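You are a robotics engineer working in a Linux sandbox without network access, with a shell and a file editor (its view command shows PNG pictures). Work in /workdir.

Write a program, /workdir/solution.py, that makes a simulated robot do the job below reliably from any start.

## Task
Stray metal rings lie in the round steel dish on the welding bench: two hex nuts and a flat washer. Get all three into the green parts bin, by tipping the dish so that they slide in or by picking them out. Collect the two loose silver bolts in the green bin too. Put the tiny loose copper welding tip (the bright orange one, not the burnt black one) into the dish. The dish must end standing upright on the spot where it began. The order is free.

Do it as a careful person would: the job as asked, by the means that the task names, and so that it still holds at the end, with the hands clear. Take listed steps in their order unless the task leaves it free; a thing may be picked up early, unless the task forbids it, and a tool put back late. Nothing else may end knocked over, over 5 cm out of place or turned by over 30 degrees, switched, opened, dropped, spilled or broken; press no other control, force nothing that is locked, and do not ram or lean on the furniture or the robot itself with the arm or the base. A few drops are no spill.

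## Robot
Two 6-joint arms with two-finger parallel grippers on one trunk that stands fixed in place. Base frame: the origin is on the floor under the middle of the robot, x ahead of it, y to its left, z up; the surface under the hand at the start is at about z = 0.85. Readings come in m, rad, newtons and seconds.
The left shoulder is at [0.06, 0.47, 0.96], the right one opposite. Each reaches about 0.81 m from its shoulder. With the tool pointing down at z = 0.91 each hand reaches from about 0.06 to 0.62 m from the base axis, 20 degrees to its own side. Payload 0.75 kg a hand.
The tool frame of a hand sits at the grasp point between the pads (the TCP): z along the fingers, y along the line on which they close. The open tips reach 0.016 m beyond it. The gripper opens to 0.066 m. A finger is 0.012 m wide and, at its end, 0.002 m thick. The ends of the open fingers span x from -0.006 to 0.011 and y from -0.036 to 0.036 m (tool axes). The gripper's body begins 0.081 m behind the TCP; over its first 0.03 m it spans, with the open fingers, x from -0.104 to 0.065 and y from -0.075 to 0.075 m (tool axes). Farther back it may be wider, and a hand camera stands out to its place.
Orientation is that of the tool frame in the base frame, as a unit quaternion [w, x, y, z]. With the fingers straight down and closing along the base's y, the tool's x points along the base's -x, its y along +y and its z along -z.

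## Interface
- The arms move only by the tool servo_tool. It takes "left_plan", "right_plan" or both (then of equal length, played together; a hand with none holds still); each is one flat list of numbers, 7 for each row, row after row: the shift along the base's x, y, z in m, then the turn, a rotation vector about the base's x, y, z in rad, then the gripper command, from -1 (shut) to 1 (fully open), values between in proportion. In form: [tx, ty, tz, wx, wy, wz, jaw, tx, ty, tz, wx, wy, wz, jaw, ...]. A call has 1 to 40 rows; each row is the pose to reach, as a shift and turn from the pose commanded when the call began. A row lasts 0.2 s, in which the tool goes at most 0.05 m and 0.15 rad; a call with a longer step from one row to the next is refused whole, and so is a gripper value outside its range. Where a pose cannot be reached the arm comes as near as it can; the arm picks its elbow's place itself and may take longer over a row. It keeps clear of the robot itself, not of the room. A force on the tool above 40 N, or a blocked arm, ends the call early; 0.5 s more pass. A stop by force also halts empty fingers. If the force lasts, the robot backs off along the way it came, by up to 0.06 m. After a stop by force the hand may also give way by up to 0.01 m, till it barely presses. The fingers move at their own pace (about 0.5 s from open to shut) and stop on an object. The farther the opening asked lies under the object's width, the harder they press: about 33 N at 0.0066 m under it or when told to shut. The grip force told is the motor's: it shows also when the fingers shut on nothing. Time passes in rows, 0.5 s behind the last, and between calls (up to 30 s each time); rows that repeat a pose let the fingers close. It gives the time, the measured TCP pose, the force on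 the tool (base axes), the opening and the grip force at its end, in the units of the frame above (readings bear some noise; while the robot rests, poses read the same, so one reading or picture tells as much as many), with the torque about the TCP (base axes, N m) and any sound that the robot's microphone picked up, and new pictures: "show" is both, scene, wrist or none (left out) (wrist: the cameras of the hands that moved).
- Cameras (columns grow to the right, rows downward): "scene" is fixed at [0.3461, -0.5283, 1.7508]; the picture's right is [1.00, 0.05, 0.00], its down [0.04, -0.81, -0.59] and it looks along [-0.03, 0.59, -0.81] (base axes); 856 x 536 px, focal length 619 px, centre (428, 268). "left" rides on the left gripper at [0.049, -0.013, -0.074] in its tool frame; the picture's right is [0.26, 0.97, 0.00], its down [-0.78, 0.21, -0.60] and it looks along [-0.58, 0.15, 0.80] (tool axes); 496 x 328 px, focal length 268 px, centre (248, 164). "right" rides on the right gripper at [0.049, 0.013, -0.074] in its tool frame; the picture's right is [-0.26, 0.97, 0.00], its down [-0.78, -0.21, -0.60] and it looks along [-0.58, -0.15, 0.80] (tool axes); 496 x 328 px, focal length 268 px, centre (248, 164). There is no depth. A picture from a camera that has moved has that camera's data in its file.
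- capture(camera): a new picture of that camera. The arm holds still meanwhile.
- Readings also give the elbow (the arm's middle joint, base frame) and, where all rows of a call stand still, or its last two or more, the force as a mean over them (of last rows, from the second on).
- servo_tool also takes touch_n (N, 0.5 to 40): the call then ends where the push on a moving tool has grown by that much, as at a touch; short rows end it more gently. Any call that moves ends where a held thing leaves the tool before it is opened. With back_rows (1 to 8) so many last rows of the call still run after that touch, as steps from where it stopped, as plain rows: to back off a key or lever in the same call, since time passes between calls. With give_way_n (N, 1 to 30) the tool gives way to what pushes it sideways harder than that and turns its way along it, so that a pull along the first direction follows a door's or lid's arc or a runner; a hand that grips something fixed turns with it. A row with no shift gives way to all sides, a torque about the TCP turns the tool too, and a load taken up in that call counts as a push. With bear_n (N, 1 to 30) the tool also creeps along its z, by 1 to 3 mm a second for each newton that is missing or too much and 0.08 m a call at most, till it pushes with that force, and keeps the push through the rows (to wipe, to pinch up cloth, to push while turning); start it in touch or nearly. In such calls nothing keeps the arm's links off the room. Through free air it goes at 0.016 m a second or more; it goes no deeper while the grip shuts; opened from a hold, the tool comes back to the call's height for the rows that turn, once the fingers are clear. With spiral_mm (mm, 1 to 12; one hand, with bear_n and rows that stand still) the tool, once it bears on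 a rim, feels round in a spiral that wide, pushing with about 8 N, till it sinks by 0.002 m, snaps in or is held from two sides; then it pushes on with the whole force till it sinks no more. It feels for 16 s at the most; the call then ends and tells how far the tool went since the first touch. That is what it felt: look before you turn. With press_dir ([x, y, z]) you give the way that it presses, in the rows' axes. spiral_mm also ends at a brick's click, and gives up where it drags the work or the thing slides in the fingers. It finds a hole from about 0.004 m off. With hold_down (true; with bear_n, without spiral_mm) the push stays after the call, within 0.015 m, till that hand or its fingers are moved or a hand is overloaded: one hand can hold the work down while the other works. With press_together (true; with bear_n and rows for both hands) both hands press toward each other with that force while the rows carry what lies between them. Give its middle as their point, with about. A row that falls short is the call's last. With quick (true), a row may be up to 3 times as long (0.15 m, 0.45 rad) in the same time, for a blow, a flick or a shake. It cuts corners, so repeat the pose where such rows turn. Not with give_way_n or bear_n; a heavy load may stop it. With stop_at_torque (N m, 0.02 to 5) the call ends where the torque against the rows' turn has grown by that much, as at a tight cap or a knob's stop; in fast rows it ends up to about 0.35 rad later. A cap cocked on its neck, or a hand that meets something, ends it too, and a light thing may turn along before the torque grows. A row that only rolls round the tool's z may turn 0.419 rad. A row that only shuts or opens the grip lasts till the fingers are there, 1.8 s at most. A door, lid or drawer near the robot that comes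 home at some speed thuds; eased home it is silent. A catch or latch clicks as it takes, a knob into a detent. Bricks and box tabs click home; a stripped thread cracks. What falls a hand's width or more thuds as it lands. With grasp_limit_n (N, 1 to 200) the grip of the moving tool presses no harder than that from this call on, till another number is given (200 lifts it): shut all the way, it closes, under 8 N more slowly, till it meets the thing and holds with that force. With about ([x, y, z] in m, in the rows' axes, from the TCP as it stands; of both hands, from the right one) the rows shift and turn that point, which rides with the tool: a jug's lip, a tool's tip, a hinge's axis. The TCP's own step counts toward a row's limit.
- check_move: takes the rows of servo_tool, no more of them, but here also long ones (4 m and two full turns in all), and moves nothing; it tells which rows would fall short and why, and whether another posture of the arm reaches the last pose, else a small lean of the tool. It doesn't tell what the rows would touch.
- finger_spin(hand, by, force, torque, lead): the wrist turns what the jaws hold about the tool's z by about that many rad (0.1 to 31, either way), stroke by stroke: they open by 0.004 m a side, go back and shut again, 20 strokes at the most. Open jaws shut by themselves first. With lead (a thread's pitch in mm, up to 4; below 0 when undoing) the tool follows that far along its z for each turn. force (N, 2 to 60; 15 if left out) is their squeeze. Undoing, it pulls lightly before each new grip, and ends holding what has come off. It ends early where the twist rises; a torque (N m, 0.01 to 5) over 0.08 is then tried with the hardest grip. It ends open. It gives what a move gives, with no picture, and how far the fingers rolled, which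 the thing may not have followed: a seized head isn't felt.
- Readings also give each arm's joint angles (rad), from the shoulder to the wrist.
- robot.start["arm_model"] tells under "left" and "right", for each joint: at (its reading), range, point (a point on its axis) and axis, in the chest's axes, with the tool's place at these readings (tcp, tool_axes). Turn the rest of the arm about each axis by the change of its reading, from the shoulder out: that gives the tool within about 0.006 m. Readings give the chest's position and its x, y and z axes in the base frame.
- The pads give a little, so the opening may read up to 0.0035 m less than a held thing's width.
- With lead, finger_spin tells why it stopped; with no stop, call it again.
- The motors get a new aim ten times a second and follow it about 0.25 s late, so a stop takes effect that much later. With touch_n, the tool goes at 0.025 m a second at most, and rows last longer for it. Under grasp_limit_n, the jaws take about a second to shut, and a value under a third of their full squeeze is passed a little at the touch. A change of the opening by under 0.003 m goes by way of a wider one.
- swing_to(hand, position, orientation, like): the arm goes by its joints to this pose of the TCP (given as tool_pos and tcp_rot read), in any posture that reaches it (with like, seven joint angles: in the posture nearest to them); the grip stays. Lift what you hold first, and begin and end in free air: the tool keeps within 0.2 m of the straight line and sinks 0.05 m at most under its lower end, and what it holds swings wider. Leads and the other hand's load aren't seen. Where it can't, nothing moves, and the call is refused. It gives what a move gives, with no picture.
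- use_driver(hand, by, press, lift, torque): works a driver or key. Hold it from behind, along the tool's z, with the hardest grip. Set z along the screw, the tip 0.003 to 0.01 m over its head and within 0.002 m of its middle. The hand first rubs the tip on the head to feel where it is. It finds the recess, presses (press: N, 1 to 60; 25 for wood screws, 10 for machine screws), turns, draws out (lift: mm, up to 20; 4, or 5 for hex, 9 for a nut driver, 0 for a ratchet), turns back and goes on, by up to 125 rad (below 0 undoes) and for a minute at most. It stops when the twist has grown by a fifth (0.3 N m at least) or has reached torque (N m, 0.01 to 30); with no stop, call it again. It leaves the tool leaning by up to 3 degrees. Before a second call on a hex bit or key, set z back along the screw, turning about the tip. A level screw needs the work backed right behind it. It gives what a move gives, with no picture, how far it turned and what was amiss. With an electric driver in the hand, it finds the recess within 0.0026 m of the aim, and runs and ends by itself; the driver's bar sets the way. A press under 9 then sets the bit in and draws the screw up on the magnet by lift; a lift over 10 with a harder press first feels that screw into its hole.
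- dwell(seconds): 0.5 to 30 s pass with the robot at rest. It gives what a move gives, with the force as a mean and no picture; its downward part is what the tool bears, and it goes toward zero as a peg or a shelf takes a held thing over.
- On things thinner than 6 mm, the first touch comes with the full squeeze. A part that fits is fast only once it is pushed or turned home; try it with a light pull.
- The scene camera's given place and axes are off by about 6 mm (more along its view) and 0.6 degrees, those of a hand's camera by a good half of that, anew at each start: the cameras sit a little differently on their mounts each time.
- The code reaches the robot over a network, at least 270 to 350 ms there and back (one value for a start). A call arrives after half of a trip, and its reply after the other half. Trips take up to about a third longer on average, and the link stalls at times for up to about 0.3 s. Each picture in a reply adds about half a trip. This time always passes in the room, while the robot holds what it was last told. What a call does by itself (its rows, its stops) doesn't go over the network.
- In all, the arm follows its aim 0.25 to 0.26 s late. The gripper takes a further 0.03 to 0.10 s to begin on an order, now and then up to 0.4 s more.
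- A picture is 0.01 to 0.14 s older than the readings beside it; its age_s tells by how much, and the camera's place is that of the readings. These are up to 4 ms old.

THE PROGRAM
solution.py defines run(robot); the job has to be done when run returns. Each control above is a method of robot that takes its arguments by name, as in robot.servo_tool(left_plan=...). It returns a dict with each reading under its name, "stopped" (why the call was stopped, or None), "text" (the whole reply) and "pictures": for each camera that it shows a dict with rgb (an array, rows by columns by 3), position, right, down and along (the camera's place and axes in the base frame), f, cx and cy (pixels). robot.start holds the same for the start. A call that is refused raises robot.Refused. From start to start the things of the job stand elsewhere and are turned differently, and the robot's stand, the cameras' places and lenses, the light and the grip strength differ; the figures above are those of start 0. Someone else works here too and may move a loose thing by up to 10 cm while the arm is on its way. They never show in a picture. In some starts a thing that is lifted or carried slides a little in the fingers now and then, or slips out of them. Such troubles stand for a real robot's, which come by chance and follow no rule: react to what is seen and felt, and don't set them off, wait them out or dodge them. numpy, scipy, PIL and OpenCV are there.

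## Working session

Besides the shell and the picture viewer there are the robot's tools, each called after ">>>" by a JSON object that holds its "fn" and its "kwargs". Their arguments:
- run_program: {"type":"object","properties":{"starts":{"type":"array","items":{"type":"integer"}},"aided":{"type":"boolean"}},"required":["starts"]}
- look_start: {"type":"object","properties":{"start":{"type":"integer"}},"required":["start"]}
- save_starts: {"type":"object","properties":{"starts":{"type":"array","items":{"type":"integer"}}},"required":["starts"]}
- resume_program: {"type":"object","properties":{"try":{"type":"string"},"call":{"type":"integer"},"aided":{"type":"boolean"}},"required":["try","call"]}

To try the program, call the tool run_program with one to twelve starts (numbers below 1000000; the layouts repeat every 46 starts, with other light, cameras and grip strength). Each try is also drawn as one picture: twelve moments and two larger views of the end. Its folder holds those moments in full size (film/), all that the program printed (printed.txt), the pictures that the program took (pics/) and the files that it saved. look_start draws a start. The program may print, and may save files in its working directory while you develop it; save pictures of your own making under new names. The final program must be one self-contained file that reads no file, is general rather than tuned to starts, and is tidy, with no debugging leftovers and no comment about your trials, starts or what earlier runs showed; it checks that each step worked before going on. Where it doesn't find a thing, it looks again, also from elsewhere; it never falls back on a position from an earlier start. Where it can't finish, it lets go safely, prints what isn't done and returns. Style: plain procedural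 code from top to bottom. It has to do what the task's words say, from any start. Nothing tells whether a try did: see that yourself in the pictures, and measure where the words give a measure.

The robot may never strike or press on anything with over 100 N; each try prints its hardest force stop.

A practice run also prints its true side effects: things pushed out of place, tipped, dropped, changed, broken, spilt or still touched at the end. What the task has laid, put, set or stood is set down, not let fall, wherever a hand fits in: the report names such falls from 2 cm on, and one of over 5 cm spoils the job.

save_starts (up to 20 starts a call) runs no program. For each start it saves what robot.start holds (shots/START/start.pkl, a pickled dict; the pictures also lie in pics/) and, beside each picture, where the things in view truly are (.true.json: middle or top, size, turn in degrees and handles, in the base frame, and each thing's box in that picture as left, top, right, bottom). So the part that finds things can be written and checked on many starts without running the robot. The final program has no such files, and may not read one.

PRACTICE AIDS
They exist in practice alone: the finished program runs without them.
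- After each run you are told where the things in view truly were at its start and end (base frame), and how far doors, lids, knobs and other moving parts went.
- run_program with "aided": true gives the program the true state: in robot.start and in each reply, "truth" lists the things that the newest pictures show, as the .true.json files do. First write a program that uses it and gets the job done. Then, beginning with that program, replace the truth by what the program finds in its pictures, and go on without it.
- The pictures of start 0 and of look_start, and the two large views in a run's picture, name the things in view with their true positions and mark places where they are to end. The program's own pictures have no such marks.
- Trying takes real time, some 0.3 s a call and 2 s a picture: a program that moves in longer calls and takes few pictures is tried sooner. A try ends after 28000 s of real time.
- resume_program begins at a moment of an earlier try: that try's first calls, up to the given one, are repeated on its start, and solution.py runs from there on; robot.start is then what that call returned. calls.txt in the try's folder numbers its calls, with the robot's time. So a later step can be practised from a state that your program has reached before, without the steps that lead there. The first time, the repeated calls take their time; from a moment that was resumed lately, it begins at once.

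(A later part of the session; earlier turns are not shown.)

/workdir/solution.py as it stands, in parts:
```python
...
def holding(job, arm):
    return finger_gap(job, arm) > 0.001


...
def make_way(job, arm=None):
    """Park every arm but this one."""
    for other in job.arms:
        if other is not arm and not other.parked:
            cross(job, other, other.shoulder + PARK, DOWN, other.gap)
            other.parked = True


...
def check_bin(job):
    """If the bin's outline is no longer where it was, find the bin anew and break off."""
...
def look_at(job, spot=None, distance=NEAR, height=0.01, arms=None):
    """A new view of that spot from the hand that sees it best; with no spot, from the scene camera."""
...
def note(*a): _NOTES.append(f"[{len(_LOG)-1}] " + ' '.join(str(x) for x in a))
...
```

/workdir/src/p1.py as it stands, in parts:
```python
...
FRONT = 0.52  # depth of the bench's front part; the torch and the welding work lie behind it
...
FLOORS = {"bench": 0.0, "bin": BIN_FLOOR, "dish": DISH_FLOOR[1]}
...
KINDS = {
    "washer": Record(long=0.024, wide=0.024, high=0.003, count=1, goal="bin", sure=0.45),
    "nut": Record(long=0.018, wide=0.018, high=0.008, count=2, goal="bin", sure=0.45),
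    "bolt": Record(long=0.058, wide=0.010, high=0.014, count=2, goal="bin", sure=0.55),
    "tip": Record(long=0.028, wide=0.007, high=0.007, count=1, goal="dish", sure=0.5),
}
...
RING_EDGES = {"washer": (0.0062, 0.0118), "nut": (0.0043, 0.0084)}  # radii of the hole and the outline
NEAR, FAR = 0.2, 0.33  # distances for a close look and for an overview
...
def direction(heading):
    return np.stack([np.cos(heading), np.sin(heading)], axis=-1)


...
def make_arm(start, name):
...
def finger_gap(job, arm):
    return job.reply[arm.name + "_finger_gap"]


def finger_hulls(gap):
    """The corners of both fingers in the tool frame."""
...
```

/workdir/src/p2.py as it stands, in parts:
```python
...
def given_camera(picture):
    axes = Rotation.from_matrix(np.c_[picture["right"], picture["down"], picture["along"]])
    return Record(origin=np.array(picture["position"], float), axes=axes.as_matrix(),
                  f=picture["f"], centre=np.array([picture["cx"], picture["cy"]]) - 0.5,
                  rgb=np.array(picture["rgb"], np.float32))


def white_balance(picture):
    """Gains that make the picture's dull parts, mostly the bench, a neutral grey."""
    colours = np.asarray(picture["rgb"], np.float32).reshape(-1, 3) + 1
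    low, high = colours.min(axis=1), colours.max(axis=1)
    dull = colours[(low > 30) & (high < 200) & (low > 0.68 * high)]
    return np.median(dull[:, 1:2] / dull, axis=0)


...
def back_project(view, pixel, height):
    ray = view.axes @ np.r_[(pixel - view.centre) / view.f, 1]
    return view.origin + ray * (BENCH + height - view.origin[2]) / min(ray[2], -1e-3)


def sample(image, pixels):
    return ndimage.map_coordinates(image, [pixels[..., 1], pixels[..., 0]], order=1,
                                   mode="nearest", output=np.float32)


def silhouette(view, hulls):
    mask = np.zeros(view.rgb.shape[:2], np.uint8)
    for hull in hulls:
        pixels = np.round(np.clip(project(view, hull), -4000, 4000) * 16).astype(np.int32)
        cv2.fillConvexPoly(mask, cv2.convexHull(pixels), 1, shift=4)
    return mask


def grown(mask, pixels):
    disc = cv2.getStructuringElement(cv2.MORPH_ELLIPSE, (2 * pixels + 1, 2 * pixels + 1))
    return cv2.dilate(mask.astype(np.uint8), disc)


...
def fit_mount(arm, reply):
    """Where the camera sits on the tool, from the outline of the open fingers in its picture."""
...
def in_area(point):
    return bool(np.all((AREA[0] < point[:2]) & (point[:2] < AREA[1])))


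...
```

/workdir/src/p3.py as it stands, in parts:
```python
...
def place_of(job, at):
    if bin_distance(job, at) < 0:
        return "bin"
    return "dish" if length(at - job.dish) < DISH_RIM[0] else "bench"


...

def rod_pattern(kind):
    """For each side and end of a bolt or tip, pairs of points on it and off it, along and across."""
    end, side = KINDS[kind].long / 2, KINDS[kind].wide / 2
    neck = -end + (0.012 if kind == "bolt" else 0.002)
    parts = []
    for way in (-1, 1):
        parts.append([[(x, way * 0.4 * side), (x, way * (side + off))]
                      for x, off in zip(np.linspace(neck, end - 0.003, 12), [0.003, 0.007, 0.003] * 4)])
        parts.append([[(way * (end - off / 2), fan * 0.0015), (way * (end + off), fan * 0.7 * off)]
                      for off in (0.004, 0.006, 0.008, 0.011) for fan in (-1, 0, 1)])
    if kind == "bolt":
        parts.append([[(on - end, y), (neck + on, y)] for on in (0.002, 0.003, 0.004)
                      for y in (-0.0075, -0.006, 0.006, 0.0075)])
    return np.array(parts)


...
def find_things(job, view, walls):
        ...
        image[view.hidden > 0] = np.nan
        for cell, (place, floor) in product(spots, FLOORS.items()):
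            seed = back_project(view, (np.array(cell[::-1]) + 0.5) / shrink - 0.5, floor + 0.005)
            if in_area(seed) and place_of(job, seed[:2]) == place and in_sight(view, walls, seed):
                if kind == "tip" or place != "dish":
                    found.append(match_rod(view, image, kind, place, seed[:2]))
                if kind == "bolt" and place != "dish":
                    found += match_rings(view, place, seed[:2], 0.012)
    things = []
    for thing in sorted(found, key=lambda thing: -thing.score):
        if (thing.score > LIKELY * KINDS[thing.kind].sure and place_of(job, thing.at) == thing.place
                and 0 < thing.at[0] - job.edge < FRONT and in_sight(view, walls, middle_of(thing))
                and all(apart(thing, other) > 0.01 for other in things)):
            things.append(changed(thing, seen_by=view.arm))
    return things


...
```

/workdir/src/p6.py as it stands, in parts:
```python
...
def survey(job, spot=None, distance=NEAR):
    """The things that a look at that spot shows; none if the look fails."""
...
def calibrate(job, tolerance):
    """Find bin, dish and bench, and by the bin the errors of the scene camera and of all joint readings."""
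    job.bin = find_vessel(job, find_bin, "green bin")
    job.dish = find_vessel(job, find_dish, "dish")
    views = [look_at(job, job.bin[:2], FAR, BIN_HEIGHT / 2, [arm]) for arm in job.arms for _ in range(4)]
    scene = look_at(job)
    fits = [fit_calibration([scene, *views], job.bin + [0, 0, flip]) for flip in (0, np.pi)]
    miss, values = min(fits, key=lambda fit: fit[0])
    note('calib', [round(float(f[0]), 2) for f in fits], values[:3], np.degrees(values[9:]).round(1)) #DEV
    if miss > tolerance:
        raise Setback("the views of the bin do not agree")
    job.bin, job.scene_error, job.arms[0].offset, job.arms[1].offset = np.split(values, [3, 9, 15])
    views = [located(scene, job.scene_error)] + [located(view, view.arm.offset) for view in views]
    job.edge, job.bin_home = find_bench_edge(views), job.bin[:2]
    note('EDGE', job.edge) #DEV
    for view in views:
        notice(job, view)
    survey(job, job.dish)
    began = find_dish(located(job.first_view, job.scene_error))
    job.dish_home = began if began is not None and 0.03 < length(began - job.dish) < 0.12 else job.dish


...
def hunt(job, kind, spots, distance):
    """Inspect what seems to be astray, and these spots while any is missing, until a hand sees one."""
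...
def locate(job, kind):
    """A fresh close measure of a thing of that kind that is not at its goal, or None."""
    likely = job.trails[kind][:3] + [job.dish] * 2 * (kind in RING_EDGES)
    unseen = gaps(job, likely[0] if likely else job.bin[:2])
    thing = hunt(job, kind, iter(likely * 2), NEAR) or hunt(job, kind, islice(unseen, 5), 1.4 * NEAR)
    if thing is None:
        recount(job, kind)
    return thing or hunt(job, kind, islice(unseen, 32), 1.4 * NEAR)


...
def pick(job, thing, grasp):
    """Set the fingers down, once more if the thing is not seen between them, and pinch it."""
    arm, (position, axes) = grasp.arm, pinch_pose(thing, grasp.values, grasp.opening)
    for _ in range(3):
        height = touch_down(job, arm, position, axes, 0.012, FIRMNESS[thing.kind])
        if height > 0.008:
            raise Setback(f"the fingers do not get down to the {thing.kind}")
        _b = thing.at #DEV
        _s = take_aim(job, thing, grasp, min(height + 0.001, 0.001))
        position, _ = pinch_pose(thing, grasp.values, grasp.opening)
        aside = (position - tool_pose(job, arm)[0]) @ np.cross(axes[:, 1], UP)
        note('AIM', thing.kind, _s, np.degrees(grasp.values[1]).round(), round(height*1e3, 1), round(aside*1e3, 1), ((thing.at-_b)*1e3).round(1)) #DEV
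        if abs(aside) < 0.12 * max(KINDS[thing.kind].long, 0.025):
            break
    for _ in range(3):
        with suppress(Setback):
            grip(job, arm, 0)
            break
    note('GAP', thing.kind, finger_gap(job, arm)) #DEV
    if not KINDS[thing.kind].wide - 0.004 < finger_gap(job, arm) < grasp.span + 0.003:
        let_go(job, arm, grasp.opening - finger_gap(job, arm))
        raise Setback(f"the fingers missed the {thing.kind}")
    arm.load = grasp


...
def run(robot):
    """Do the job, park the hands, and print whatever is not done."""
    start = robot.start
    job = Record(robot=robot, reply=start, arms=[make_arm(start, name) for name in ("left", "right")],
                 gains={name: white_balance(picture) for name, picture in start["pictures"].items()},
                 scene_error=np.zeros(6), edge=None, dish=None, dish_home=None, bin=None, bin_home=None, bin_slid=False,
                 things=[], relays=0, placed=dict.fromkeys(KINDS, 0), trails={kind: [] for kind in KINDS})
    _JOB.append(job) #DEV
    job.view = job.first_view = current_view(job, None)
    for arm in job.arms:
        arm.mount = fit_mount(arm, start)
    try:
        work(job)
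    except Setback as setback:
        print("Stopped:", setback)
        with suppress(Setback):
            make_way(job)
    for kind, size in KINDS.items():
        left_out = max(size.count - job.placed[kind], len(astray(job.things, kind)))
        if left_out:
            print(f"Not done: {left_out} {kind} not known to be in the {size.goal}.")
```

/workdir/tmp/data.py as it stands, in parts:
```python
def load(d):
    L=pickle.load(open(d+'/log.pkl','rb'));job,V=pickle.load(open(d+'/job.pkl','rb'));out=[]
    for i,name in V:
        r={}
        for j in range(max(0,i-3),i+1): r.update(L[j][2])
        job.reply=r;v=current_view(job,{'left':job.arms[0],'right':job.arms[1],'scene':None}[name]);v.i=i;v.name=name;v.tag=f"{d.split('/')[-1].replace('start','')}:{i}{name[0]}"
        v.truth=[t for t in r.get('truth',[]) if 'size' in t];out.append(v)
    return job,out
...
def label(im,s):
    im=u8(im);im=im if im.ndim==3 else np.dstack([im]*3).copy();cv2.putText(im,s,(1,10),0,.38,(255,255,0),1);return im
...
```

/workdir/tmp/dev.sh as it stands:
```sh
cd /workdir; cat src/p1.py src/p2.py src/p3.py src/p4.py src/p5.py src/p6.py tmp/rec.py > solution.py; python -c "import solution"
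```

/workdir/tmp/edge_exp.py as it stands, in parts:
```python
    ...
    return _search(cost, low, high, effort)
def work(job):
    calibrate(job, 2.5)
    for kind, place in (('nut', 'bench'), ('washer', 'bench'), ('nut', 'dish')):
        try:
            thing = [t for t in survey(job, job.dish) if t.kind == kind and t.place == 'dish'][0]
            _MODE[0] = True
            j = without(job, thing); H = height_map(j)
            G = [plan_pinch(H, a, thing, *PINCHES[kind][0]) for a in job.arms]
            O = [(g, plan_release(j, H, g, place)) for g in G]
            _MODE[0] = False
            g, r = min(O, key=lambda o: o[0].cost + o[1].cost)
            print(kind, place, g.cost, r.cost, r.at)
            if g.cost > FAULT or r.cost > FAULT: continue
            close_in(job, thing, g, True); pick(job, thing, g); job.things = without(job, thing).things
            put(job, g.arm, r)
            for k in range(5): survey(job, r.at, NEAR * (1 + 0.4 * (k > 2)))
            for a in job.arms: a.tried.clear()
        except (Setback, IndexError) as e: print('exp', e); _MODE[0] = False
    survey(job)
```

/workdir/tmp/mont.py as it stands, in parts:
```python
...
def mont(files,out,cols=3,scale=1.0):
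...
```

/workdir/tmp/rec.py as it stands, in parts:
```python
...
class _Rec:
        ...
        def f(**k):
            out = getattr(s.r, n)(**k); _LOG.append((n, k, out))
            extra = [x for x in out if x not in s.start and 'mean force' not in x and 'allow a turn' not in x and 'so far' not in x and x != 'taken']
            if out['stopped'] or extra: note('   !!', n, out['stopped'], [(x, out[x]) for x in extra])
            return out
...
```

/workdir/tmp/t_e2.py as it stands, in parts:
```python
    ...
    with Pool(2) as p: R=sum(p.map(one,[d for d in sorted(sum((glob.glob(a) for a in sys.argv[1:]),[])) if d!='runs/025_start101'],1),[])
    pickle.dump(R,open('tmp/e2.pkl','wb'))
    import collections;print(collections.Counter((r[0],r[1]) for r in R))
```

View /workdir/tmp/v.png

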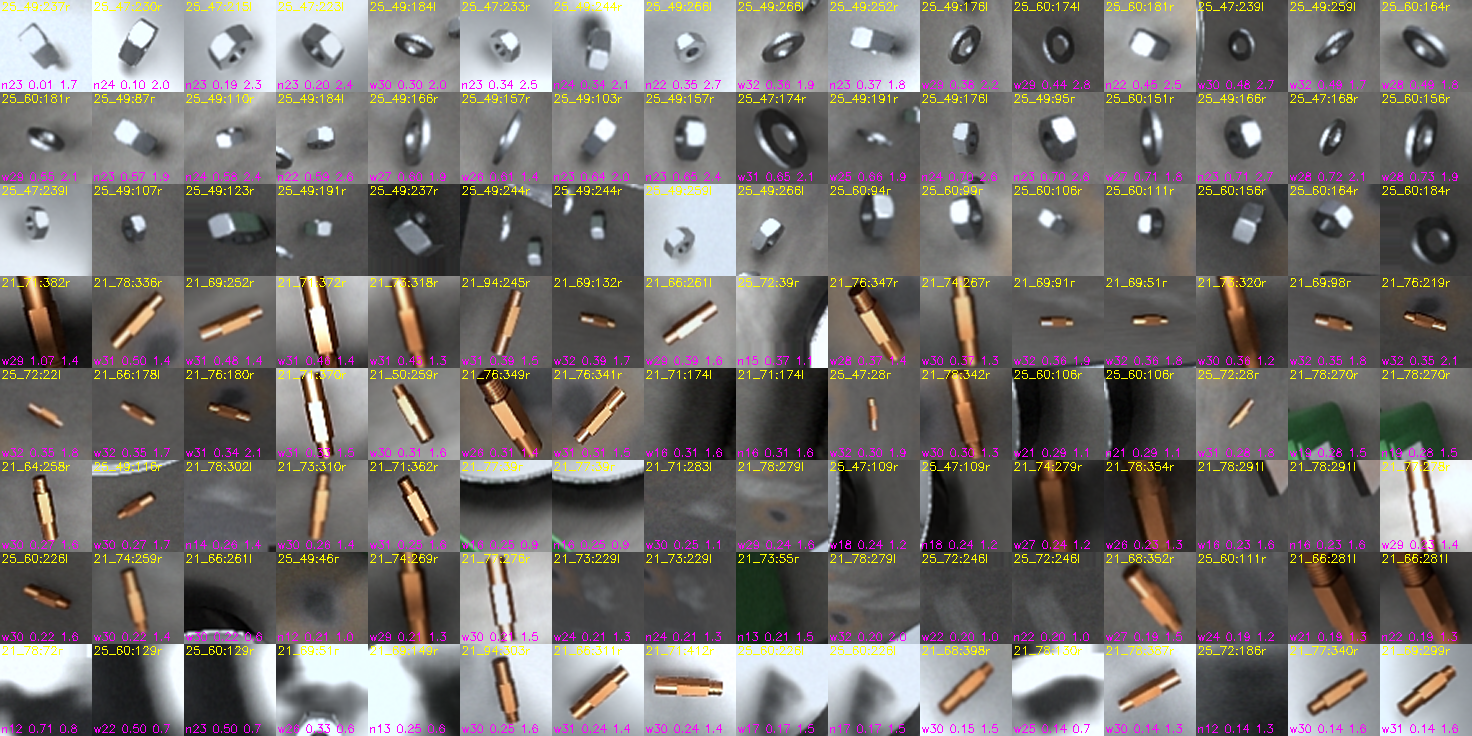

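```bash
cd /workdir && export OMP_NUM_THREADS=1 OPENBLAS_NUM_THREADS=1 && cat > tmp/upset.py <<'E'
def match_upset_rings(job, view, kind):
    """Rings that do not lie flat: lone, shiny, sharp-edged patches of about that kind's size."""
    size, found = KINDS[kind], []
    red, _, blue = cv2.split(np.log(cv2.GaussianBlur(view.rgb, (0, 0), 0.8) + 30))
    sharpness = np.hypot(*np.gradient(blue - cv2.GaussianBlur(blue, (0, 0), 2)))
    labels, _ = ndimage.label(grown((sharpness > 0.027) | view.hidden, 2))
    for patch in ndimage.value_indices(labels, ignore_value=0).values():
        pixel, radius = cv2.minEnclosingCircle(np.float32(patch[::-1]).T)
        shine = np.quantile(blue[patch], 0.985) - np.median(sample(blue, pixel + radius * direction(np.arange(12) * np.pi / 6)))
        for place in ("bench", "dish"):
            middle = back_project(view, pixel, FLOORS[place] + 0.4 * size.long)
            across = 2 * (radius - 4.5) * ((middle - view.origin) @ view.axes[:, 2]) / view.f
            if 0.5 < across / size.long < 1.5 and place_of(job, middle[:2]) == place:
                found.append(Record(kind=kind, at=middle[:2], heading=0.0, place=place, score=0.46, across=across, shine=shine, pixel=pixel,
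                   fill=np.quantile(sharpness[patch], .9)*100, red=np.quantile((red - blue)[patch], .9)))
    return found
E
time python tmp/t_e2.py 'runs/025*' 'runs/021*' 'runs/020*' 'runs/017*'
cat > tmp/t_e3.py <<'E'
import pickle,sys,cv2,numpy as np
from types import SimpleNamespace as Record
sys.path.insert(0,'tmp');from mont import mont
R=pickle.load(open('tmp/e2.pkl','rb'));ims=[]
np.set_printoptions(suppress=True,precision=2,linewidth=200)
for k in('nut','washer'):
  for a in('across','shine','fill','red'): print(k,a,np.sort([getattr(r[2],a)*(1e3 if a=='across' else 1) for r in R if r[0]=='hit' and r[1]==k]))
print('tip red',np.sort([r[2].red for r in R if 'tip' in r[0]])[:10])
def lab(r):
    im=r[3].copy();f=r[2]
    if f: cv2.putText(im,f"{r[1][0]}{f.across*1e3:.0f} {f.shine:.2f} {f.fill:.1f}",(1,88),0,.36,(255,0,255),1)
    return im
def add(L,n):
    global ims
    L=[lab(r) for r in L[:n]];ims+=L+[np.zeros((92,92,3),np.uint8)]*(-len(L)%16)
add([r for r in R if r[0]=='miss'],16)
F=[r for r in R if r[0] not in('hit','miss','nut','washer') and r[2].red<.3 and .7<r[2].across/{'nut':.018,'washer':.024}[r[1]]<1.35]
add(sorted([r for r in F if r[2].place=='bench'],key=lambda r:-r[2].shine),32)
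add(sorted([r for r in F if r[2].place=='bench'],key=lambda r:-r[2].fill),32)
add(sorted([r for r in F if r[2].place=='dish'],key=lambda r:-r[2].fill),32)
mont(ims,'tmp/v.png',16)
E
python tmp/t_e3.py
```

```text
Counter({('nut', 'washer'): 656, ('false', 'nut'): 638, ('nut', 'nut'): 625, ('false', 'washer'): 359, ('new contact tip', 'washer'): 310, ('washer', 'nut'): 303, ('washer', 'washer'): 264, ('new contact tip', 'nut'): 124, ('hit', 'nut'): 38, ('hit', 'washer'): 20, ('miss', 'nut'): 3, ('miss', 'washer'): 3})
nut across [17.13 17.4  18.13 19.11 19.18 19.26 19.77 19.82 19.85 19.91 19.95 20.02 20.08 20.22 20.31 20.36 20.4  20.5  20.7  20.73 20.87 20.89 20.89 20.95 21.01 21.08 21.1  21.22 21.28 21.39 21.41 21.97 21.97
 21.98 22.27 22.55 22.82 23.21]
nut shine [0.01 0.06 0.15 0.19 0.21 0.28 0.35 0.36 0.37 0.38 0.45 0.57 0.59 0.61 0.62 0.62 0.64 0.64 0.65 0.7  0.71 0.72 0.77 0.78 0.78 0.78 0.8  0.8  0.82 0.82 0.82 0.83 0.84 0.85 0.85 0.89 0.89 0.91]
nut fill [ 7.92  8.15  9.02  9.31  9.65 10.35 10.73 10.75 11.14 11.35 11.49 11.79 11.84 11.85 12.29 12.39 12.4  12.43 12.44 12.62 12.66 12.83 12.86 13.04 13.12 13.16 13.26 13.28 13.54 13.57 13.79 13.93 14.39
 14.53 15.01 15.53 15.75 15.87]
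nut red [-0.06 -0.06 -0.06 -0.06 -0.05 -0.05 -0.05 -0.05 -0.05 -0.05  0.    0.01  0.01  0.01  0.01  0.01  0.01  0.01  0.01  0.02  0.02  0.02  0.02  0.02  0.02  0.02  0.02  0.02  0.02  0.02  0.02  0.02  0.02
  0.02  0.02  0.03  0.03  0.14]
washer across [21.23 21.69 22.36 22.9  23.32 24.06 24.1  24.14 24.48 24.63 24.97 25.39 25.48 25.62 25.75 26.05 26.5  28.26 28.39 29.1 ]
washer shine [0.35 0.44 0.49 0.56 0.58 0.58 0.61 0.64 0.68 0.75 0.78 0.78 0.79 0.79 0.79 0.81 0.85 0.85 0.87 1.11]
washer fill [10.87 11.94 13.38 13.84 14.04 14.82 14.96 15.37 15.5  16.2  16.25 16.55 16.95 17.28 17.53 17.77 18.33 18.75 21.79 23.42]
washer red [0.01 0.01 0.01 0.01 0.01 0.01 0.01 0.02 0.02 0.02 0.02 0.02 0.02 0.02 0.02 0.02 0.02 0.02 0.02 0.02]
tip red [0.01 0.05 0.05 0.09 0.09 0.18 0.26 0.27 0.29 0.29]
real	4m36.590s
user	8m50.219s
sys	0m11.830s
```

View /workdir/tmp/v.png

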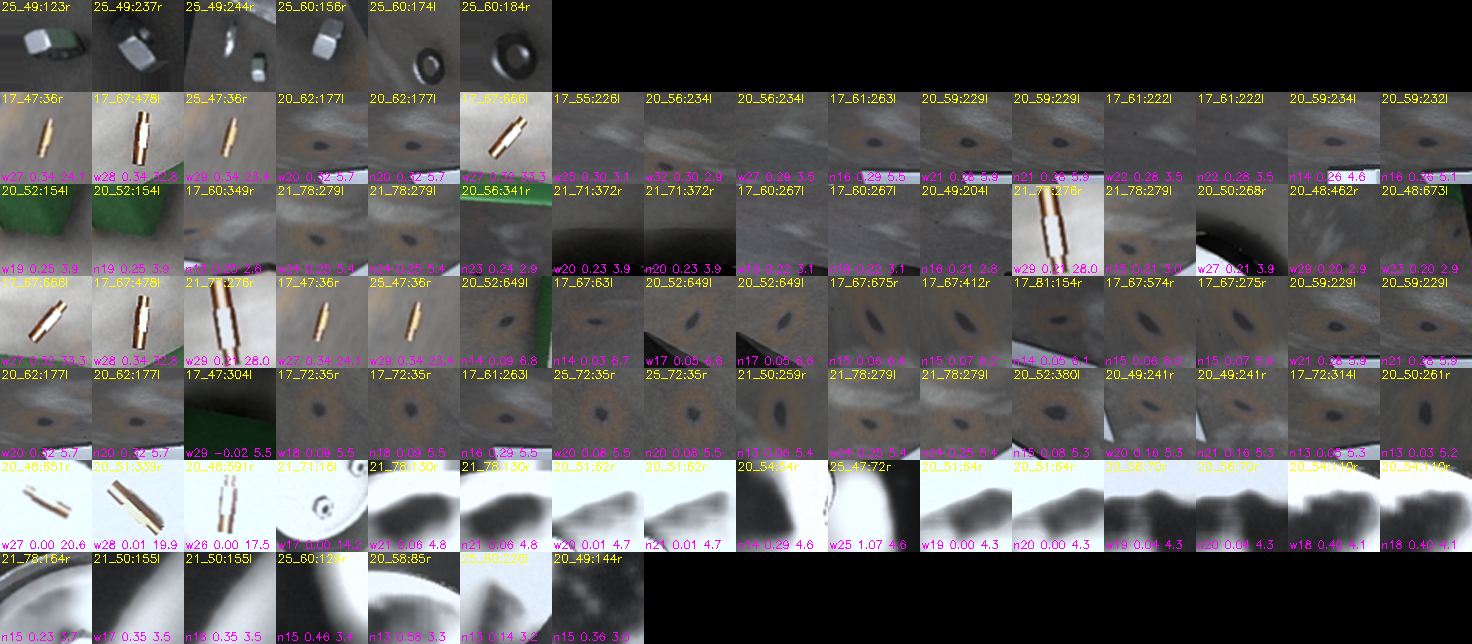

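```bash
cd /workdir && grep -h "GAP washer" runs/02[0-5]*/notes.txt | awk '{print $4}' | sort | uniq -c | tr '\n' ' '; python - <<'E'
import re
def sub(f,a,b):
    s=open(f).read();assert s.count(a)==1,(f,a,s.count(a));open(f,'w').write(s.replace(a,b))
if 'match_upset_rings' not in open('src/p3.py').read():
    sub('src/p3.py','def rod_pattern(kind):','''def match_upset_rings(view, kind):
    """Rings that do not lie flat: lone, sharp-edged, colourless patches of their size that glint on the bench."""
    size, found = KINDS[kind], []
    red, _, blue = cv2.split(np.log(cv2.GaussianBlur(view.rgb, (0, 0), 0.8) + 30))
    sharpness = np.hypot(*np.gradient(blue - cv2.GaussianBlur(blue, (0, 0), 2)))
    count, labels = cv2.connectedComponents(grown((sharpness > 0.027) | view.hidden, 2))
    for patch in (np.nonzero(labels == label) for label in range(1, count)):
        if np.quantile(sharpness[patch], 0.9) < 0.075 or (red - blue)[patch].max() > 0.35:
            continue
        pixel, radius = cv2.minEnclosingCircle(np.float32(patch[::-1]).T)
        glint = np.quantile(blue[patch], 0.985) - np.median(sample(blue, pixel + radius * direction(np.arange(19))))
        for place in ("bench", "dish") if glint > 0.33 else ("dish",):
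            middle = back_project(view, pixel, FLOORS[place] + 0.45 * size.long)
            across = 2 * (radius - 4.5) * (middle - view.origin) @ view.axes[:, 2] / view.f
            if 0.85 < across / size.long < 1.35:
                found.append(Record(kind=kind, at=middle[:2], heading=0.0, place=place, score=1.01 * size.sure))
    return found


def rod_pattern(kind):''')
    sub('src/p3.py','''    things = []
    for thing in sorted(found, key=lambda thing: -thing.score):
''','''    found.sort(key=lambda thing: -thing.score)
    if view.arm and job.missed in RING_EDGES:
        found += match_upset_rings(view, job.missed)
    things = []
    for thing in found:
''')
    sub('src/p3.py','''                and 0 < thing.at[0] - job.edge < FRONT and in_sight''','''                and in_area(thing.at) and 0 < thing.at[0] - job.edge < FRONT and in_sight''')
    sub('src/p6.py','''    thing = hunt(job, kind, iter(likely * 2), NEAR) or hunt(job, kind, islice(unseen, 5), 1.4 * NEAR)
    if thing is None:
''','''    job.missed = None
    thing = hunt(job, kind, iter(likely), NEAR)
    if thing is None:
        job.missed = kind
        thing = hunt(job, kind, iter(likely), NEAR) or hunt(job, kind, islice(unseen, 5), 1.4 * NEAR)
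    if thing is None:
''')
    sub('src/p6.py','things=[], relays=0, placed=dict.fromkeys(KINDS, 0), trails={kind: [] for kind in KINDS})','things=[], missed=None, relays=0, placed=dict.fromkeys(KINDS, 0), trails={kind: [] for kind in KINDS})')
    sub('src/p6.py','''    scene = look_at(job)
    fits''','''    scene = look_at(job)
    check_bin(job)
    fits''')
    sub('src/p6.py','''    if not KINDS[thing.kind].wide - 0.004 < finger_gap(job, arm) < grasp.span + 0.003:''','''    thinnest = min(KINDS[thing.kind].wide, KINDS[thing.kind].high)
    if not (holding(job, arm) and thinnest - 0.004 < finger_gap(job, arm) < grasp.span + 0.003):''')
    s=open('tmp/edge_exp.py').read()
    s=s.replace("def work(job):\n    calibrate(job, 2.5)\n","_calibrate = calibrate\ndef calibrate(job, tol):\n    _calibrate(job, tol)\n")
    s=s.replace("            for k in range(5): survey(job, r.at, NEAR * (1 + 0.4 * (k > 2)))\n","            job.things.pop(); job.relays = 0; job.trails[kind].insert(0, r.at); make_way(job)\n")
    s=s.replace("(('nut', 'bench'), ('washer', 'bench'), ('nut', 'dish'))","(('nut', 'bench'), ('washer', 'bench'), ('nut', 'dish')) if job.dish[1] < -0.13 else (('nut', 'bench'), ('nut', 'bench'), ('washer', 'dish'))")
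    s+="    note('EXP END')\n"
    open('tmp/edge_exp2.py','w').write(s)
E
sh tmp/dev.sh && cat tmp/edge_exp2.py >> solution.py && python -c "import solution" && cat > tmp/t_e4.py <<'E'
exec(''.join(open(f).read() for f in('src/p1.py','src/p2.py','src/p3.py','src/p4.py','tmp/common.py','tmp/data.py')))
from PIL import Image
st=pickle.load(open('shots/101/start.pkl','rb'))
for n in('102_left','109_right','120_right','130_right','140_left'):
    p=json.load(open(f'runs/022_start101/pics/{n}.json'));p['rgb']=np.array(Image.open(f'runs/022_start101/pics/{n}.png').convert('RGB'))
    name=n[4:];v=given_camera(p);v.rgb*=white_balance(st['pictures'][name]);a=make_arm(st,name);v.hidden=grown(silhouette(fit_mount(a,st),finger_hulls(.066)),2)
    t=time.time();print(n,[(f.place,f.at) for f in match_upset_rings(v,'washer') if f.place=='dish'],round(time.time()-t,2))
E
OMP_NUM_THREADS=1 python tmp/t_e4.py
```

```text
      1 0.0       1 0.0219       2 0.022       2 0.0221       2 0.0222       5 0.0223       5 0.0224       1 0.0225       1 0.0226       3 0.0227       5 0.0228       2 0.0229       3 0.023       1 0.0231 102_left [] 0.03
109_right [('dish', array([ 0.434, -0.082])), ('dish', array([ 0.397, -0.115]))] 0.11
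120_right [('dish', array([ 0.428, -0.095])), ('dish', array([ 0.393, -0.124]))] 0.06
130_right [('dish', array([ 0.412, -0.079])), ('dish', array([ 0.439, -0.111])), ('dish', array([ 0.387, -0.11 ]))] 0.17
140_left [('dish', array([ 0.433, -0.08 ]))] 0.02
```

```bash
cd /workdir && grep -c match_upset_rings solution.py && tail -30 solution.py | cut -c1-170
```

```text
2

# practice harness: stand rings on edge on the bench / in the dish, then look at them from many sides
_search = search
_MODE = [False]
def search(cost, low, high, effort=1):
    low, high = np.array(low, float), np.array(high, float)
    if _MODE[0] and len(low) == 4: low[1], high[1], low[2], high[2] = 0.49, 0.51, -0.001, 0.001
    if _MODE[0] and len(low) == 5: low[1], high[1], low[2], high[2] = -1.08, -1.06, -0.001, 0.001
    return _search(cost, low, high, effort)
_calibrate = calibrate
def calibrate(job, tol):
    _calibrate(job, tol)
    for kind, place in (('nut', 'bench'), ('washer', 'bench'), ('nut', 'dish')) if job.dish[1] < -0.13 else (('nut', 'bench'), ('nut', 'bench'), ('washer', 'dish')):
        try:
            thing = [t for t in survey(job, job.dish) if t.kind == kind and t.place == 'dish'][0]
            _MODE[0] = True
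            j = without(job, thing); H = height_map(j)
            G = [plan_pinch(H, a, thing, *PINCHES[kind][0]) for a in job.arms]
            O = [(g, plan_release(j, H, g, place)) for g in G]
            _MODE[0] = False
            g, r = min(O, key=lambda o: o[0].cost + o[1].cost)
            print(kind, place, g.cost, r.cost, r.at)
            if g.cost > FAULT or r.cost > FAULT: continue
            close_in(job, thing, g, True); pick(job, thing, g); job.things = without(job, thing).things
            put(job, g.arm, r)
            job.things.pop(); job.relays = 0; job.trails[kind].insert(0, r.at); make_way(job)
            for a in job.arms: a.tried.clear()
        except (Setback, IndexError) as e: print('exp', e); _MODE[0] = False
    survey(job)
    note('EXP END')
```

>>> {"fn": "run_program", "kwargs": {"starts": [101,47,49,60,65,55,106,72], "aided": true}}

```text
start 101: the program ran to its end; ended at 1634 s after 709 calls; force stops 0; side effects: none; picture: runs/026_start101/film.png
truly, at the start (base frame, m): washer middle [0.42, -0.075, 0.865], turned -90.0 degrees; parts bin middle [0.531, 0.142, 0.912], turned 107.0 degrees; nut middle [0.444, -0.115, 0.868], turned -90.0 degrees; nut middle [0.396, -0.115, 0.868], turned -90.0 degrees; bolt middle [0.422, 0.421, 0.859], turned -175.0 degrees; bolt middle [0.384, 0.328, 0.859], turned -77.0 degrees; new contact tip middle [0.616, -0.07, 0.853], turned -174.0 degrees; steel parts dish middle [0.42, -0.095, 0.871], turned -90.0 degrees
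truly, at the end (base frame, m): washer middle [0.557, 0.131, 0.855], turned -121.0 degrees; parts bin middle [0.531, 0.142, 0.912], turned 107.0 degrees; nut middle [0.48, 0.143, 0.858], turned 67.0 degrees; nut middle [0.531, 0.111, 0.862], turned 16.0 degrees; bolt middle [0.522, 0.155, 0.863], turned 101.0 degrees; bolt middle [0.553, 0.156, 0.863], turned -73.0 degrees; new contact tip middle [0.423, -0.096, 0.867], turned -180.0 degrees; steel parts dish middle [0.423, -0.095, 0.871], turned -91.0 degrees
truly, parts that move: vice jaw slides from 0 (shut) to 96 (open) mm: 0 at the start, 0 to 0 on the way, 0 at the end; torch trigger slides from 0 (shut) to 4 (open) mm: -0 at the start, -0 to -0 on the way, -0 at the end
nut bench 0.23532576562102675 0.20961701200614907 [ 0.5342 -0.3   ]
nut bench 0.1325074056166531 0.19263089896765517 [ 0.5447 -0.2801]
washer dish 0.5162672835550021 0.3264414059757791 [ 0.4225 -0.0981]
Carrying was broken off: the nut cannot be set down in the bench

start 47: the program ran to its end; ended at 4156 s after 1654 calls; force stops 0; side effects: washer on the floor; picture: runs/026_start47/film.png
truly, at the start (base frame, m): washer middle [0.42, -0.138, 0.865], turned -90.0 degrees; parts bin middle [0.532, 0.118, 0.912], turned 106.0 degrees; nut middle [0.444, -0.178, 0.868], turned -90.0 degrees; nut middle [0.396, -0.178, 0.868], turned -90.0 degrees; bolt middle [0.332, 0.18, 0.859], turned 67.0 degrees; bolt middle [0.472, 0.332, 0.859], turned -8.0 degrees; new contact tip middle [0.616, -0.091, 0.853], turned 96.0 degrees; steel parts dish middle [0.42, -0.158, 0.871], turned -90.0 degrees
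truly, at the end (base frame, m): parts bin middle [0.515, 0.173, 0.912], turned 106.0 degrees; nut middle [0.516, 0.213, 0.858], turned 62.0 degrees; nut middle [0.53, 0.157, 0.862], turned -162.0 degrees; bolt middle [0.547, 0.168, 0.863], turned 103.0 degrees; bolt middle [0.501, 0.164, 0.862], turned 107.0 degrees; new contact tip middle [0.429, -0.145, 0.867], turned 32.0 degrees; steel parts dish middle [0.421, -0.157, 0.871], turned -90.0 degrees
truly, parts that move: vice jaw slides from 0 (shut) to 96 (open) mm: 0 at the start, 0 to 0 on the way, 0 at the end; torch trigger slides from 0 (shut) to 4 (open) mm: -0 at the start, -0 to -0 on the way, -0 at the end; vice handle turns from 0 (shut) to 8640 (open) degrees: 0 at the start, 0 to 0 on the way, 0 at the end; turntable speed dial turns from 0 (shut) to 180 (open) degrees: 90 at the start, 90 to 90 on the way, 90 at the end; turntable switch turns from 0 (shut) to 90 (open) degrees: -0 at the start, -0 to -0 on the way, -0 at the end
nut bench 0.2262346523525149 0.21358939167149263 [ 0.5498 -0.3   ]
washer bench 0.5153924110508066 0.20804029581058694 [ 0.5478 -0.3   ]
nut dish 0.1320525726199626 0.3064415428495583 [ 0.4285 -0.1533]
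No view: the bin has been moved
Trying again: the washer is not seen where it was
Trying again: the washer is not seen where it was
Trying again: the nut is not seen where it was
Trying again: the bolt is not seen where it was
Not done: 1 nut not known to be in the bin.

start 49: the program ran to its end; ended at 1921 s after 868 calls; force stops 0; side effects: none; picture: runs/026_start49/film.png
truly, at the start (base frame, m): washer middle [0.465, -0.18, 0.865], turned -90.0 degrees; parts bin middle [0.387, 0.002, 0.912], turned 104.0 degrees; nut middle [0.489, -0.22, 0.868], turned -90.0 degrees; nut middle [0.441, -0.22, 0.868], turned -90.0 degrees; bolt middle [0.466, 0.234, 0.859], turned -53.0 degrees; bolt middle [0.403, 0.309, 0.859], turned -103.0 degrees; new contact tip middle [0.592, -0.12, 0.853], turned -24.0 degrees; steel parts dish middle [0.465, -0.2, 0.871], turned -90.0 degrees
truly, at the end (base frame, m): parts bin middle [0.387, 0.002, 0.912], turned 104.0 degrees; bolt middle [0.387, -0.023, 0.863], turned 101.0 degrees; new contact tip middle [0.476, -0.204, 0.867], turned 29.0 degrees; steel parts dish middle [0.467, -0.198, 0.871], turned -90.0 degrees; vice handle middle [0.217, 0.83, 0.928], turned to 0.0 degrees (shut 0.0, open 8640.0); vice jaw middle [0.391, 0.83, 0.912], slid to 0.0 (shut 0.0, open 0.096)
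truly, parts that move: vice handle turns from 0 (shut) to 8640 (open) degrees: 0 at the start, 0 to 0 on the way, 0 at the end; vice jaw slides from 0 (shut) to 96 (open) mm: 0 at the start, 0 to 0 on the way, 0 at the end; torch trigger slides from 0 (shut) to 4 (open) mm: -0 at the start, -0 to -0 on the way, -0 at the end
nut bench 0.2342489133945656 0.2229817103258099 [ 0.3527 -0.3   ]
washer bench 0.5150683462874558 0.21534866588742124 [ 0.3865 -0.3   ]
nut dish 0.13216060111283545 0.3033743914559124 [ 0.4735 -0.197 ]

start 60: the program ran to its end; ended at 1143 s after 536 calls; force stops 0; side effects: none; picture: runs/026_start60/film.png
truly, at the start (base frame, m): washer middle [0.37, -0.048, 0.865], turned -90.0 degrees; parts bin middle [0.386, 0.164, 0.912], turned -117.0 degrees; nut middle [0.394, -0.088, 0.868], turned -90.0 degrees; nut middle [0.346, -0.088, 0.868], turned -90.0 degrees; bolt middle [0.253, 0.334, 0.859], turned -171.0 degrees; bolt middle [0.495, 0.361, 0.859], turned 5.0 degrees; new contact tip middle [0.526, 0.024, 0.853], turned 140.0 degrees; steel parts dish middle [0.37, -0.068, 0.871], turned -90.0 degrees
truly, at the end (base frame, m): washer middle [0.464, 0.182, 0.855], turned -35.0 degrees; parts bin middle [0.477, 0.17, 0.912], turned -117.0 degrees; nut middle [0.437, 0.162, 0.862], turned -122.0 degrees; nut middle [0.476, 0.142, 0.858], turned 28.0 degrees; bolt middle [0.481, 0.184, 0.863], turned 69.0 degrees; bolt middle [0.413, 0.188, 0.863], turned 60.0 degrees; new contact tip middle [0.369, -0.074, 0.867], turned 155.0 degrees; steel parts dish middle [0.369, -0.071, 0.871], turned -91.0 degrees; vice handle middle [0.217, 0.83, 0.928], turned to 0.0 degrees (shut 0.0, open 8640.0);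 vice jaw middle [0.391, 0.83, 0.912], slid to 0.0 (shut 0.0, open 0.096)
truly, parts that move: vice handle turns from 0 (shut) to 8640 (open) degrees: 0 at the start, 0 to 0 on the way, 0 at the end; vice jaw slides from 0 (shut) to 96 (open) mm: 0 at the start, 0 to 0 on the way, 0 at the end; torch trigger slides from 0 (shut) to 4 (open) mm: -0 at the start, -0 to -0 on the way, -0 at the end; turntable speed dial turns from 0 (shut) to 180 (open) degrees: 90 at the start, 90 to 90 on the way, 90 at the end
No view: the bin has been moved
nut bench 0.18324584411459044 0.20235778302924629 [ 0.55   -0.2987]
nut bench 0.11233491805277626 0.19936529957679264 [0.3412 0.0576]
washer dish 0.5154234681377974 0.3323589470781691 [ 0.3854 -0.0666]

start 65: the program ran to its end; ended at 6258 s after 2437 calls; force stops 0; side effects: none; picture: runs/026_start65/film.png
truly, at the start (base frame, m): washer middle [0.508, -0.18, 0.865], turned -90.0 degrees; parts bin middle [0.539, -0.015, 0.912], turned 101.0 degrees; nut middle [0.532, -0.22, 0.868], turned -90.0 degrees; nut middle [0.484, -0.22, 0.868], turned -90.0 degrees; bolt middle [0.48, 0.226, 0.859], turned -78.0 degrees; bolt middle [0.625, 0.151, 0.859], turned 111.0 degrees; new contact tip middle [0.667, -0.269, 0.853], turned -174.0 degrees; steel parts dish middle [0.508, -0.2, 0.871], turned -90.0 degrees
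truly, at the end (base frame, m): washer middle [0.409, -0.297, 0.862], turned 22.0 degrees; parts bin middle [0.539, -0.015, 0.912], turned 101.0 degrees; nut middle [0.388, -0.3, 0.858], turned -173.0 degrees; nut middle [0.646, -0.034, 0.862], turned 15.0 degrees; bolt middle [0.49, 0.003, 0.862], turned -149.0 degrees; bolt middle [0.678, 0.068, 0.859], turned 110.0 degrees; new contact tip middle [0.51, -0.206, 0.867], turned 178.0 degrees; steel parts dish middle [0.51, -0.198, 0.871], turned -89.0 degrees
truly, parts that move: torch trigger slides from 0 (shut) to 4 (open) mm: -0 at the start, -0 to -0 on the way, -0 at the end; vice jaw slides from 0 (shut) to 96 (open) mm: 0 at the start, 0 to 0 on the way, 0 at the end; vice handle turns from 0 (shut) to 8640 (open) degrees: 0 at the start, 0 to 0 on the way, 0 at the end; turntable speed dial turns from 0 (shut) to 180 (open) degrees: 90 at the start, 90 to 90 on the way, 90 at the end; turntable switch turns from 0 (shut) to 90 (open) degrees: -0 at the start, -0 to -0 on the way, -0 at the end; turntable plate turns from 0 (shut) to 360 (open) degrees: -0 at the start, -0 to -0 on the way, -0 at the end
nut bench 0.2040972757481947 0.2259912341919545 [ 0.3933 -0.3   ]
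washer bench 0.5143306878237178 0.21684048308399512 [ 0.4012 -0.3   ]
nut dish 0.2456037604074493 0.30329390013513485 [ 0.5095 -0.1984]
No view: the left arm fell short
Trying again: the bolt has been moved
Trying again: no hand can take the bolt from where it lies
Trying again: no hand can take the bolt from where it lies
Trying again: no hand can take the bolt from where it lies
Trying again: no hand can take the bolt from where it lies
Trying again: no hand can take the bolt from where it lies
Trying again: no hand can take the bolt from where it lies
Trying again: no hand can take the bolt from where it lies
Trying again: no hand can take the bolt from where it lies
No view: the right arm fell short
Trying again: no hand can take the bolt from where it lies
Trying again: no hand can take the bolt from where it lies
Trying again: no hand can take the bolt from where it lies
Trying again: no hand can take the bolt from where it lies
Trying again: no hand can take the bolt from where it lies
Trying again: no hand can take the bolt from where it lies
Trying again: no hand can take the bolt from where it lies
Trying again: no hand can take the bolt from where it lies
Trying again: no hand can take the bolt from where it lies
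Trying again: no hand can take the bolt from where it lies
Trying again: no hand can take the bolt from where it lies
Trying again: no hand can take the bolt from where it lies
Trying again: no hand can take the bolt from where it lies
Trying again: no hand can take the bolt from where it lies
Trying again: no hand can take the bolt from where it lies
Trying again: no hand can take the bolt from where it lies
Trying again: no hand can take the bolt from where it lies
Trying again: no hand can take the bolt from where it lies
Trying again: no hand can take the bolt from where it lies
Trying again: no hand can take the bolt from where it lies
Not done: 1 washer not known to be in the bin.
Not done: 1 nut not known to be in the bin.
Not done: 1 bolt not known to be in the bin.

start 55: the program ran to its end; ended at 1167 s after 543 calls; force stops 0; side effects: none; picture: runs/026_start55/film.png
truly, at the start (base frame, m): washer middle [0.42, -0.075, 0.865], turned -90.0 degrees; parts bin middle [0.531, 0.142, 0.912], turned 107.0 degrees; nut middle [0.444, -0.115, 0.868], turned -90.0 degrees; nut middle [0.396, -0.115, 0.868], turned -90.0 degrees; bolt middle [0.422, 0.421, 0.859], turned -175.0 degrees; bolt middle [0.384, 0.328, 0.859], turned -77.0 degrees; new contact tip middle [0.616, -0.07, 0.853], turned -174.0 degrees; steel parts dish middle [0.42, -0.095, 0.871], turned -90.0 degrees
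truly, at the end (base frame, m): washer middle [0.53, 0.155, 0.855], turned 102.0 degrees; parts bin middle [0.531, 0.142, 0.912], turned 107.0 degrees; nut middle [0.559, 0.101, 0.858], turned -131.0 degrees; nut middle [0.533, 0.162, 0.861], turned 48.0 degrees; bolt middle [0.576, 0.13, 0.863], turned -78.0 degrees; bolt middle [0.504, 0.141, 0.862], turned 98.0 degrees; new contact tip middle [0.427, -0.082, 0.867], turned -107.0 degrees; steel parts dish middle [0.422, -0.094, 0.871], turned -91.0 degrees; vice handle middle [0.267, 0.83, 0.928], turned to 0.0 degrees (shut 0.0, open 8640.0); vice jaw middle [0.441, 0.83, 0.912], slid to 0.0 (shut 0.0, open 0.096)
truly, parts that move: vice handle turns from 0 (shut) to 8640 (open) degrees: 0 at the start, 0 to 0 on the way, 0 at the end; vice jaw slides from 0 (shut) to 96 (open) mm: 0 at the start, 0 to 0 on the way, 0 at the end; torch trigger slides from 0 (shut) to 4 (open) mm: -0 at the start, -0 to -0 on the way, -0 at the end
nut bench 0.21678787833324398 0.21142070508064997 [ 0.5349 -0.3   ]
nut bench 0.13308027984274398 0.19276429654352845 [ 0.5333 -0.283 ]
exp the nut has been moved
washer dish 0.523642178036596 0.33475159263971854 [ 0.4254 -0.0941]
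exp the washer is not seen where it was
Carrying was broken off: stopped in row 10 (left hand): the held thing left the tool; the commanded pose is now the measured one
Carrying was broken off: stopped in row 9 (right hand): the held thing left the tool; the commanded pose is now the measured one

start 106: the program ran to its end; ended at 1166 s after 549 calls; force stops 0; side effects: none; picture: runs/026_start106/film.png
truly, at the start (base frame, m): washer middle [0.37, -0.048, 0.865], turned -90.0 degrees; parts bin middle [0.386, 0.164, 0.912], turned -117.0 degrees; nut middle [0.394, -0.088, 0.868], turned -90.0 degrees; nut middle [0.346, -0.088, 0.868], turned -90.0 degrees; bolt middle [0.253, 0.334, 0.859], turned -171.0 degrees; bolt middle [0.495, 0.361, 0.859], turned 5.0 degrees; new contact tip middle [0.526, 0.024, 0.853], turned 140.0 degrees; steel parts dish middle [0.37, -0.068, 0.871], turned -90.0 degrees
truly, at the end (base frame, m): washer middle [0.371, 0.191, 0.855], turned 159.0 degrees; parts bin middle [0.386, 0.164, 0.912], turned -117.0 degrees; nut middle [0.382, 0.144, 0.858], turned -58.0 degrees; nut middle [0.344, 0.142, 0.858], turned -116.0 degrees; bolt middle [0.371, 0.183, 0.864], turned 61.0 degrees; bolt middle [0.325, 0.19, 0.863], turned 58.0 degrees; new contact tip middle [0.372, -0.063, 0.867], turned -145.0 degrees; steel parts dish middle [0.371, -0.067, 0.871], turned -92.0 degrees; vice handle middle [0.217, 0.83, 0.928], turned to 0.0 degrees (shut 0.0, open 8640.0); vice jaw middle [0.391, 0.83, 0.912], slid to 0.0 (shut 0.0, open 0.096)
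truly, parts that move: vice handle turns from 0 (shut) to 8640 (open) degrees: 0 at the start, 0 to 0 on the way, 0 at the end; vice jaw slides from 0 (shut) to 96 (open) mm: 0 at the start, 0 to 0 on the way, 0 at the end; torch trigger slides from 0 (shut) to 4 (open) mm: -0 at the start, -0 to -0 on the way, -0 at the end; turntable speed dial turns from 0 (shut) to 180 (open) degrees: 90 at the start, 90 to 90 on the way, 90 at the end
nut bench 0.18873000996030068 0.20292943627365773 [ 0.5422 -0.2967]
nut bench 0.17465946292374868 0.19110414703884077 [ 0.55 -0.3 ]
washer dish 0.5156128199810603 0.32919786860369116 [ 0.3818 -0.0665]
exp stopped in row 5 (right hand): the held thing left the tool; the commanded pose is now the measured one
No view: the washer slipped out
Trying again: the washer is not seen where it was
Trying again: the fingers missed the tip

start 72: the program ran to its end; ended at 2759 s after 1107 calls; force stops 0; side effects: none; picture: runs/026_start72/film.png
truly, at the start (base frame, m): washer middle [0.422, -0.18, 0.865], turned -90.0 degrees; parts bin middle [0.518, 0.081, 0.912], turned -142.0 degrees; nut middle [0.446, -0.22, 0.868], turned -90.0 degrees; nut middle [0.398, -0.22, 0.868], turned -90.0 degrees; bolt middle [0.254, 0.258, 0.859], turned 5.0 degrees; bolt middle [0.408, 0.292, 0.859], turned -7.0 degrees; new contact tip middle [0.539, -0.128, 0.853], turned -124.0 degrees; steel parts dish middle [0.422, -0.2, 0.871], turned -90.0 degrees; vice handle middle [0.217, 0.83, 0.928], turned to 0.0 degrees (shut 0.0, open 8640.0); vice jaw middle [0.392, 0.83, 0.912], slid to 0.0 (shut 0.0, open 0.096)
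truly, at the end (base frame, m): washer middle [0.562, 0.079, 0.866], turned -51.0 degrees; parts bin middle [0.518, 0.081, 0.912], turned -142.0 degrees; nut middle [0.348, 0.022, 0.858], turned 121.0 degrees; nut middle [0.448, 0.156, 0.858], turned -44.0 degrees; bolt middle [0.501, 0.082, 0.863], turned 37.0 degrees; bolt middle [0.506, 0.118, 0.863], turned -140.0 degrees; new contact tip middle [0.419, -0.197, 0.867], turned -79.0 degrees; steel parts dish middle [0.423, -0.197, 0.871], turned -88.0 degrees; vice handle middle [0.217, 0.83, 0.928], turned to 0.0 degrees (shut 0.0, open 8640.0); vice jaw middle [0.392, 0.83, 0.912], slid to 0.0 (shut 0.0, open 0.096)
truly, parts that move: vice handle turns from 0 (shut) to 8640 (open) degrees: 0 at the start, 0 to 0 on the way, 0 at the end; vice jaw slides from 0 (shut) to 96 (open) mm: 0 at the start, 0 to 0 on the way, 0 at the end; torch trigger slides from 0 (shut) to 4 (open) mm: -0 at the start, -0 to -0 on the way, -0 at the end; turntable plate turns from 0 (shut) to 360 (open) degrees: -0 at the start, -0 to -0 on the way, -0 at the end; turntable switch turns from 0 (shut) to 90 (open) degrees: -0 at the start, -0 to -0 on the way, -0 at the end; turntable speed dial turns from 0 (shut) to 180 (open) degrees: 90 at the start, 90 to 90 on the way, 90 at the end
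nut bench 0.18606168717128707 0.21659216768207926 [ 0.5461 -0.2991]
washer bench 0.5139364727343211 0.2057369161014451 [ 0.372 -0.05 ]
nut dish 0.13180406422266078 0.3024782722749906 [ 0.4301 -0.2029]
Carrying was broken off: the nut cannot be set down in the bench
No view: the right arm fell short
Not done: 1 nut not known to be in the bin.
```

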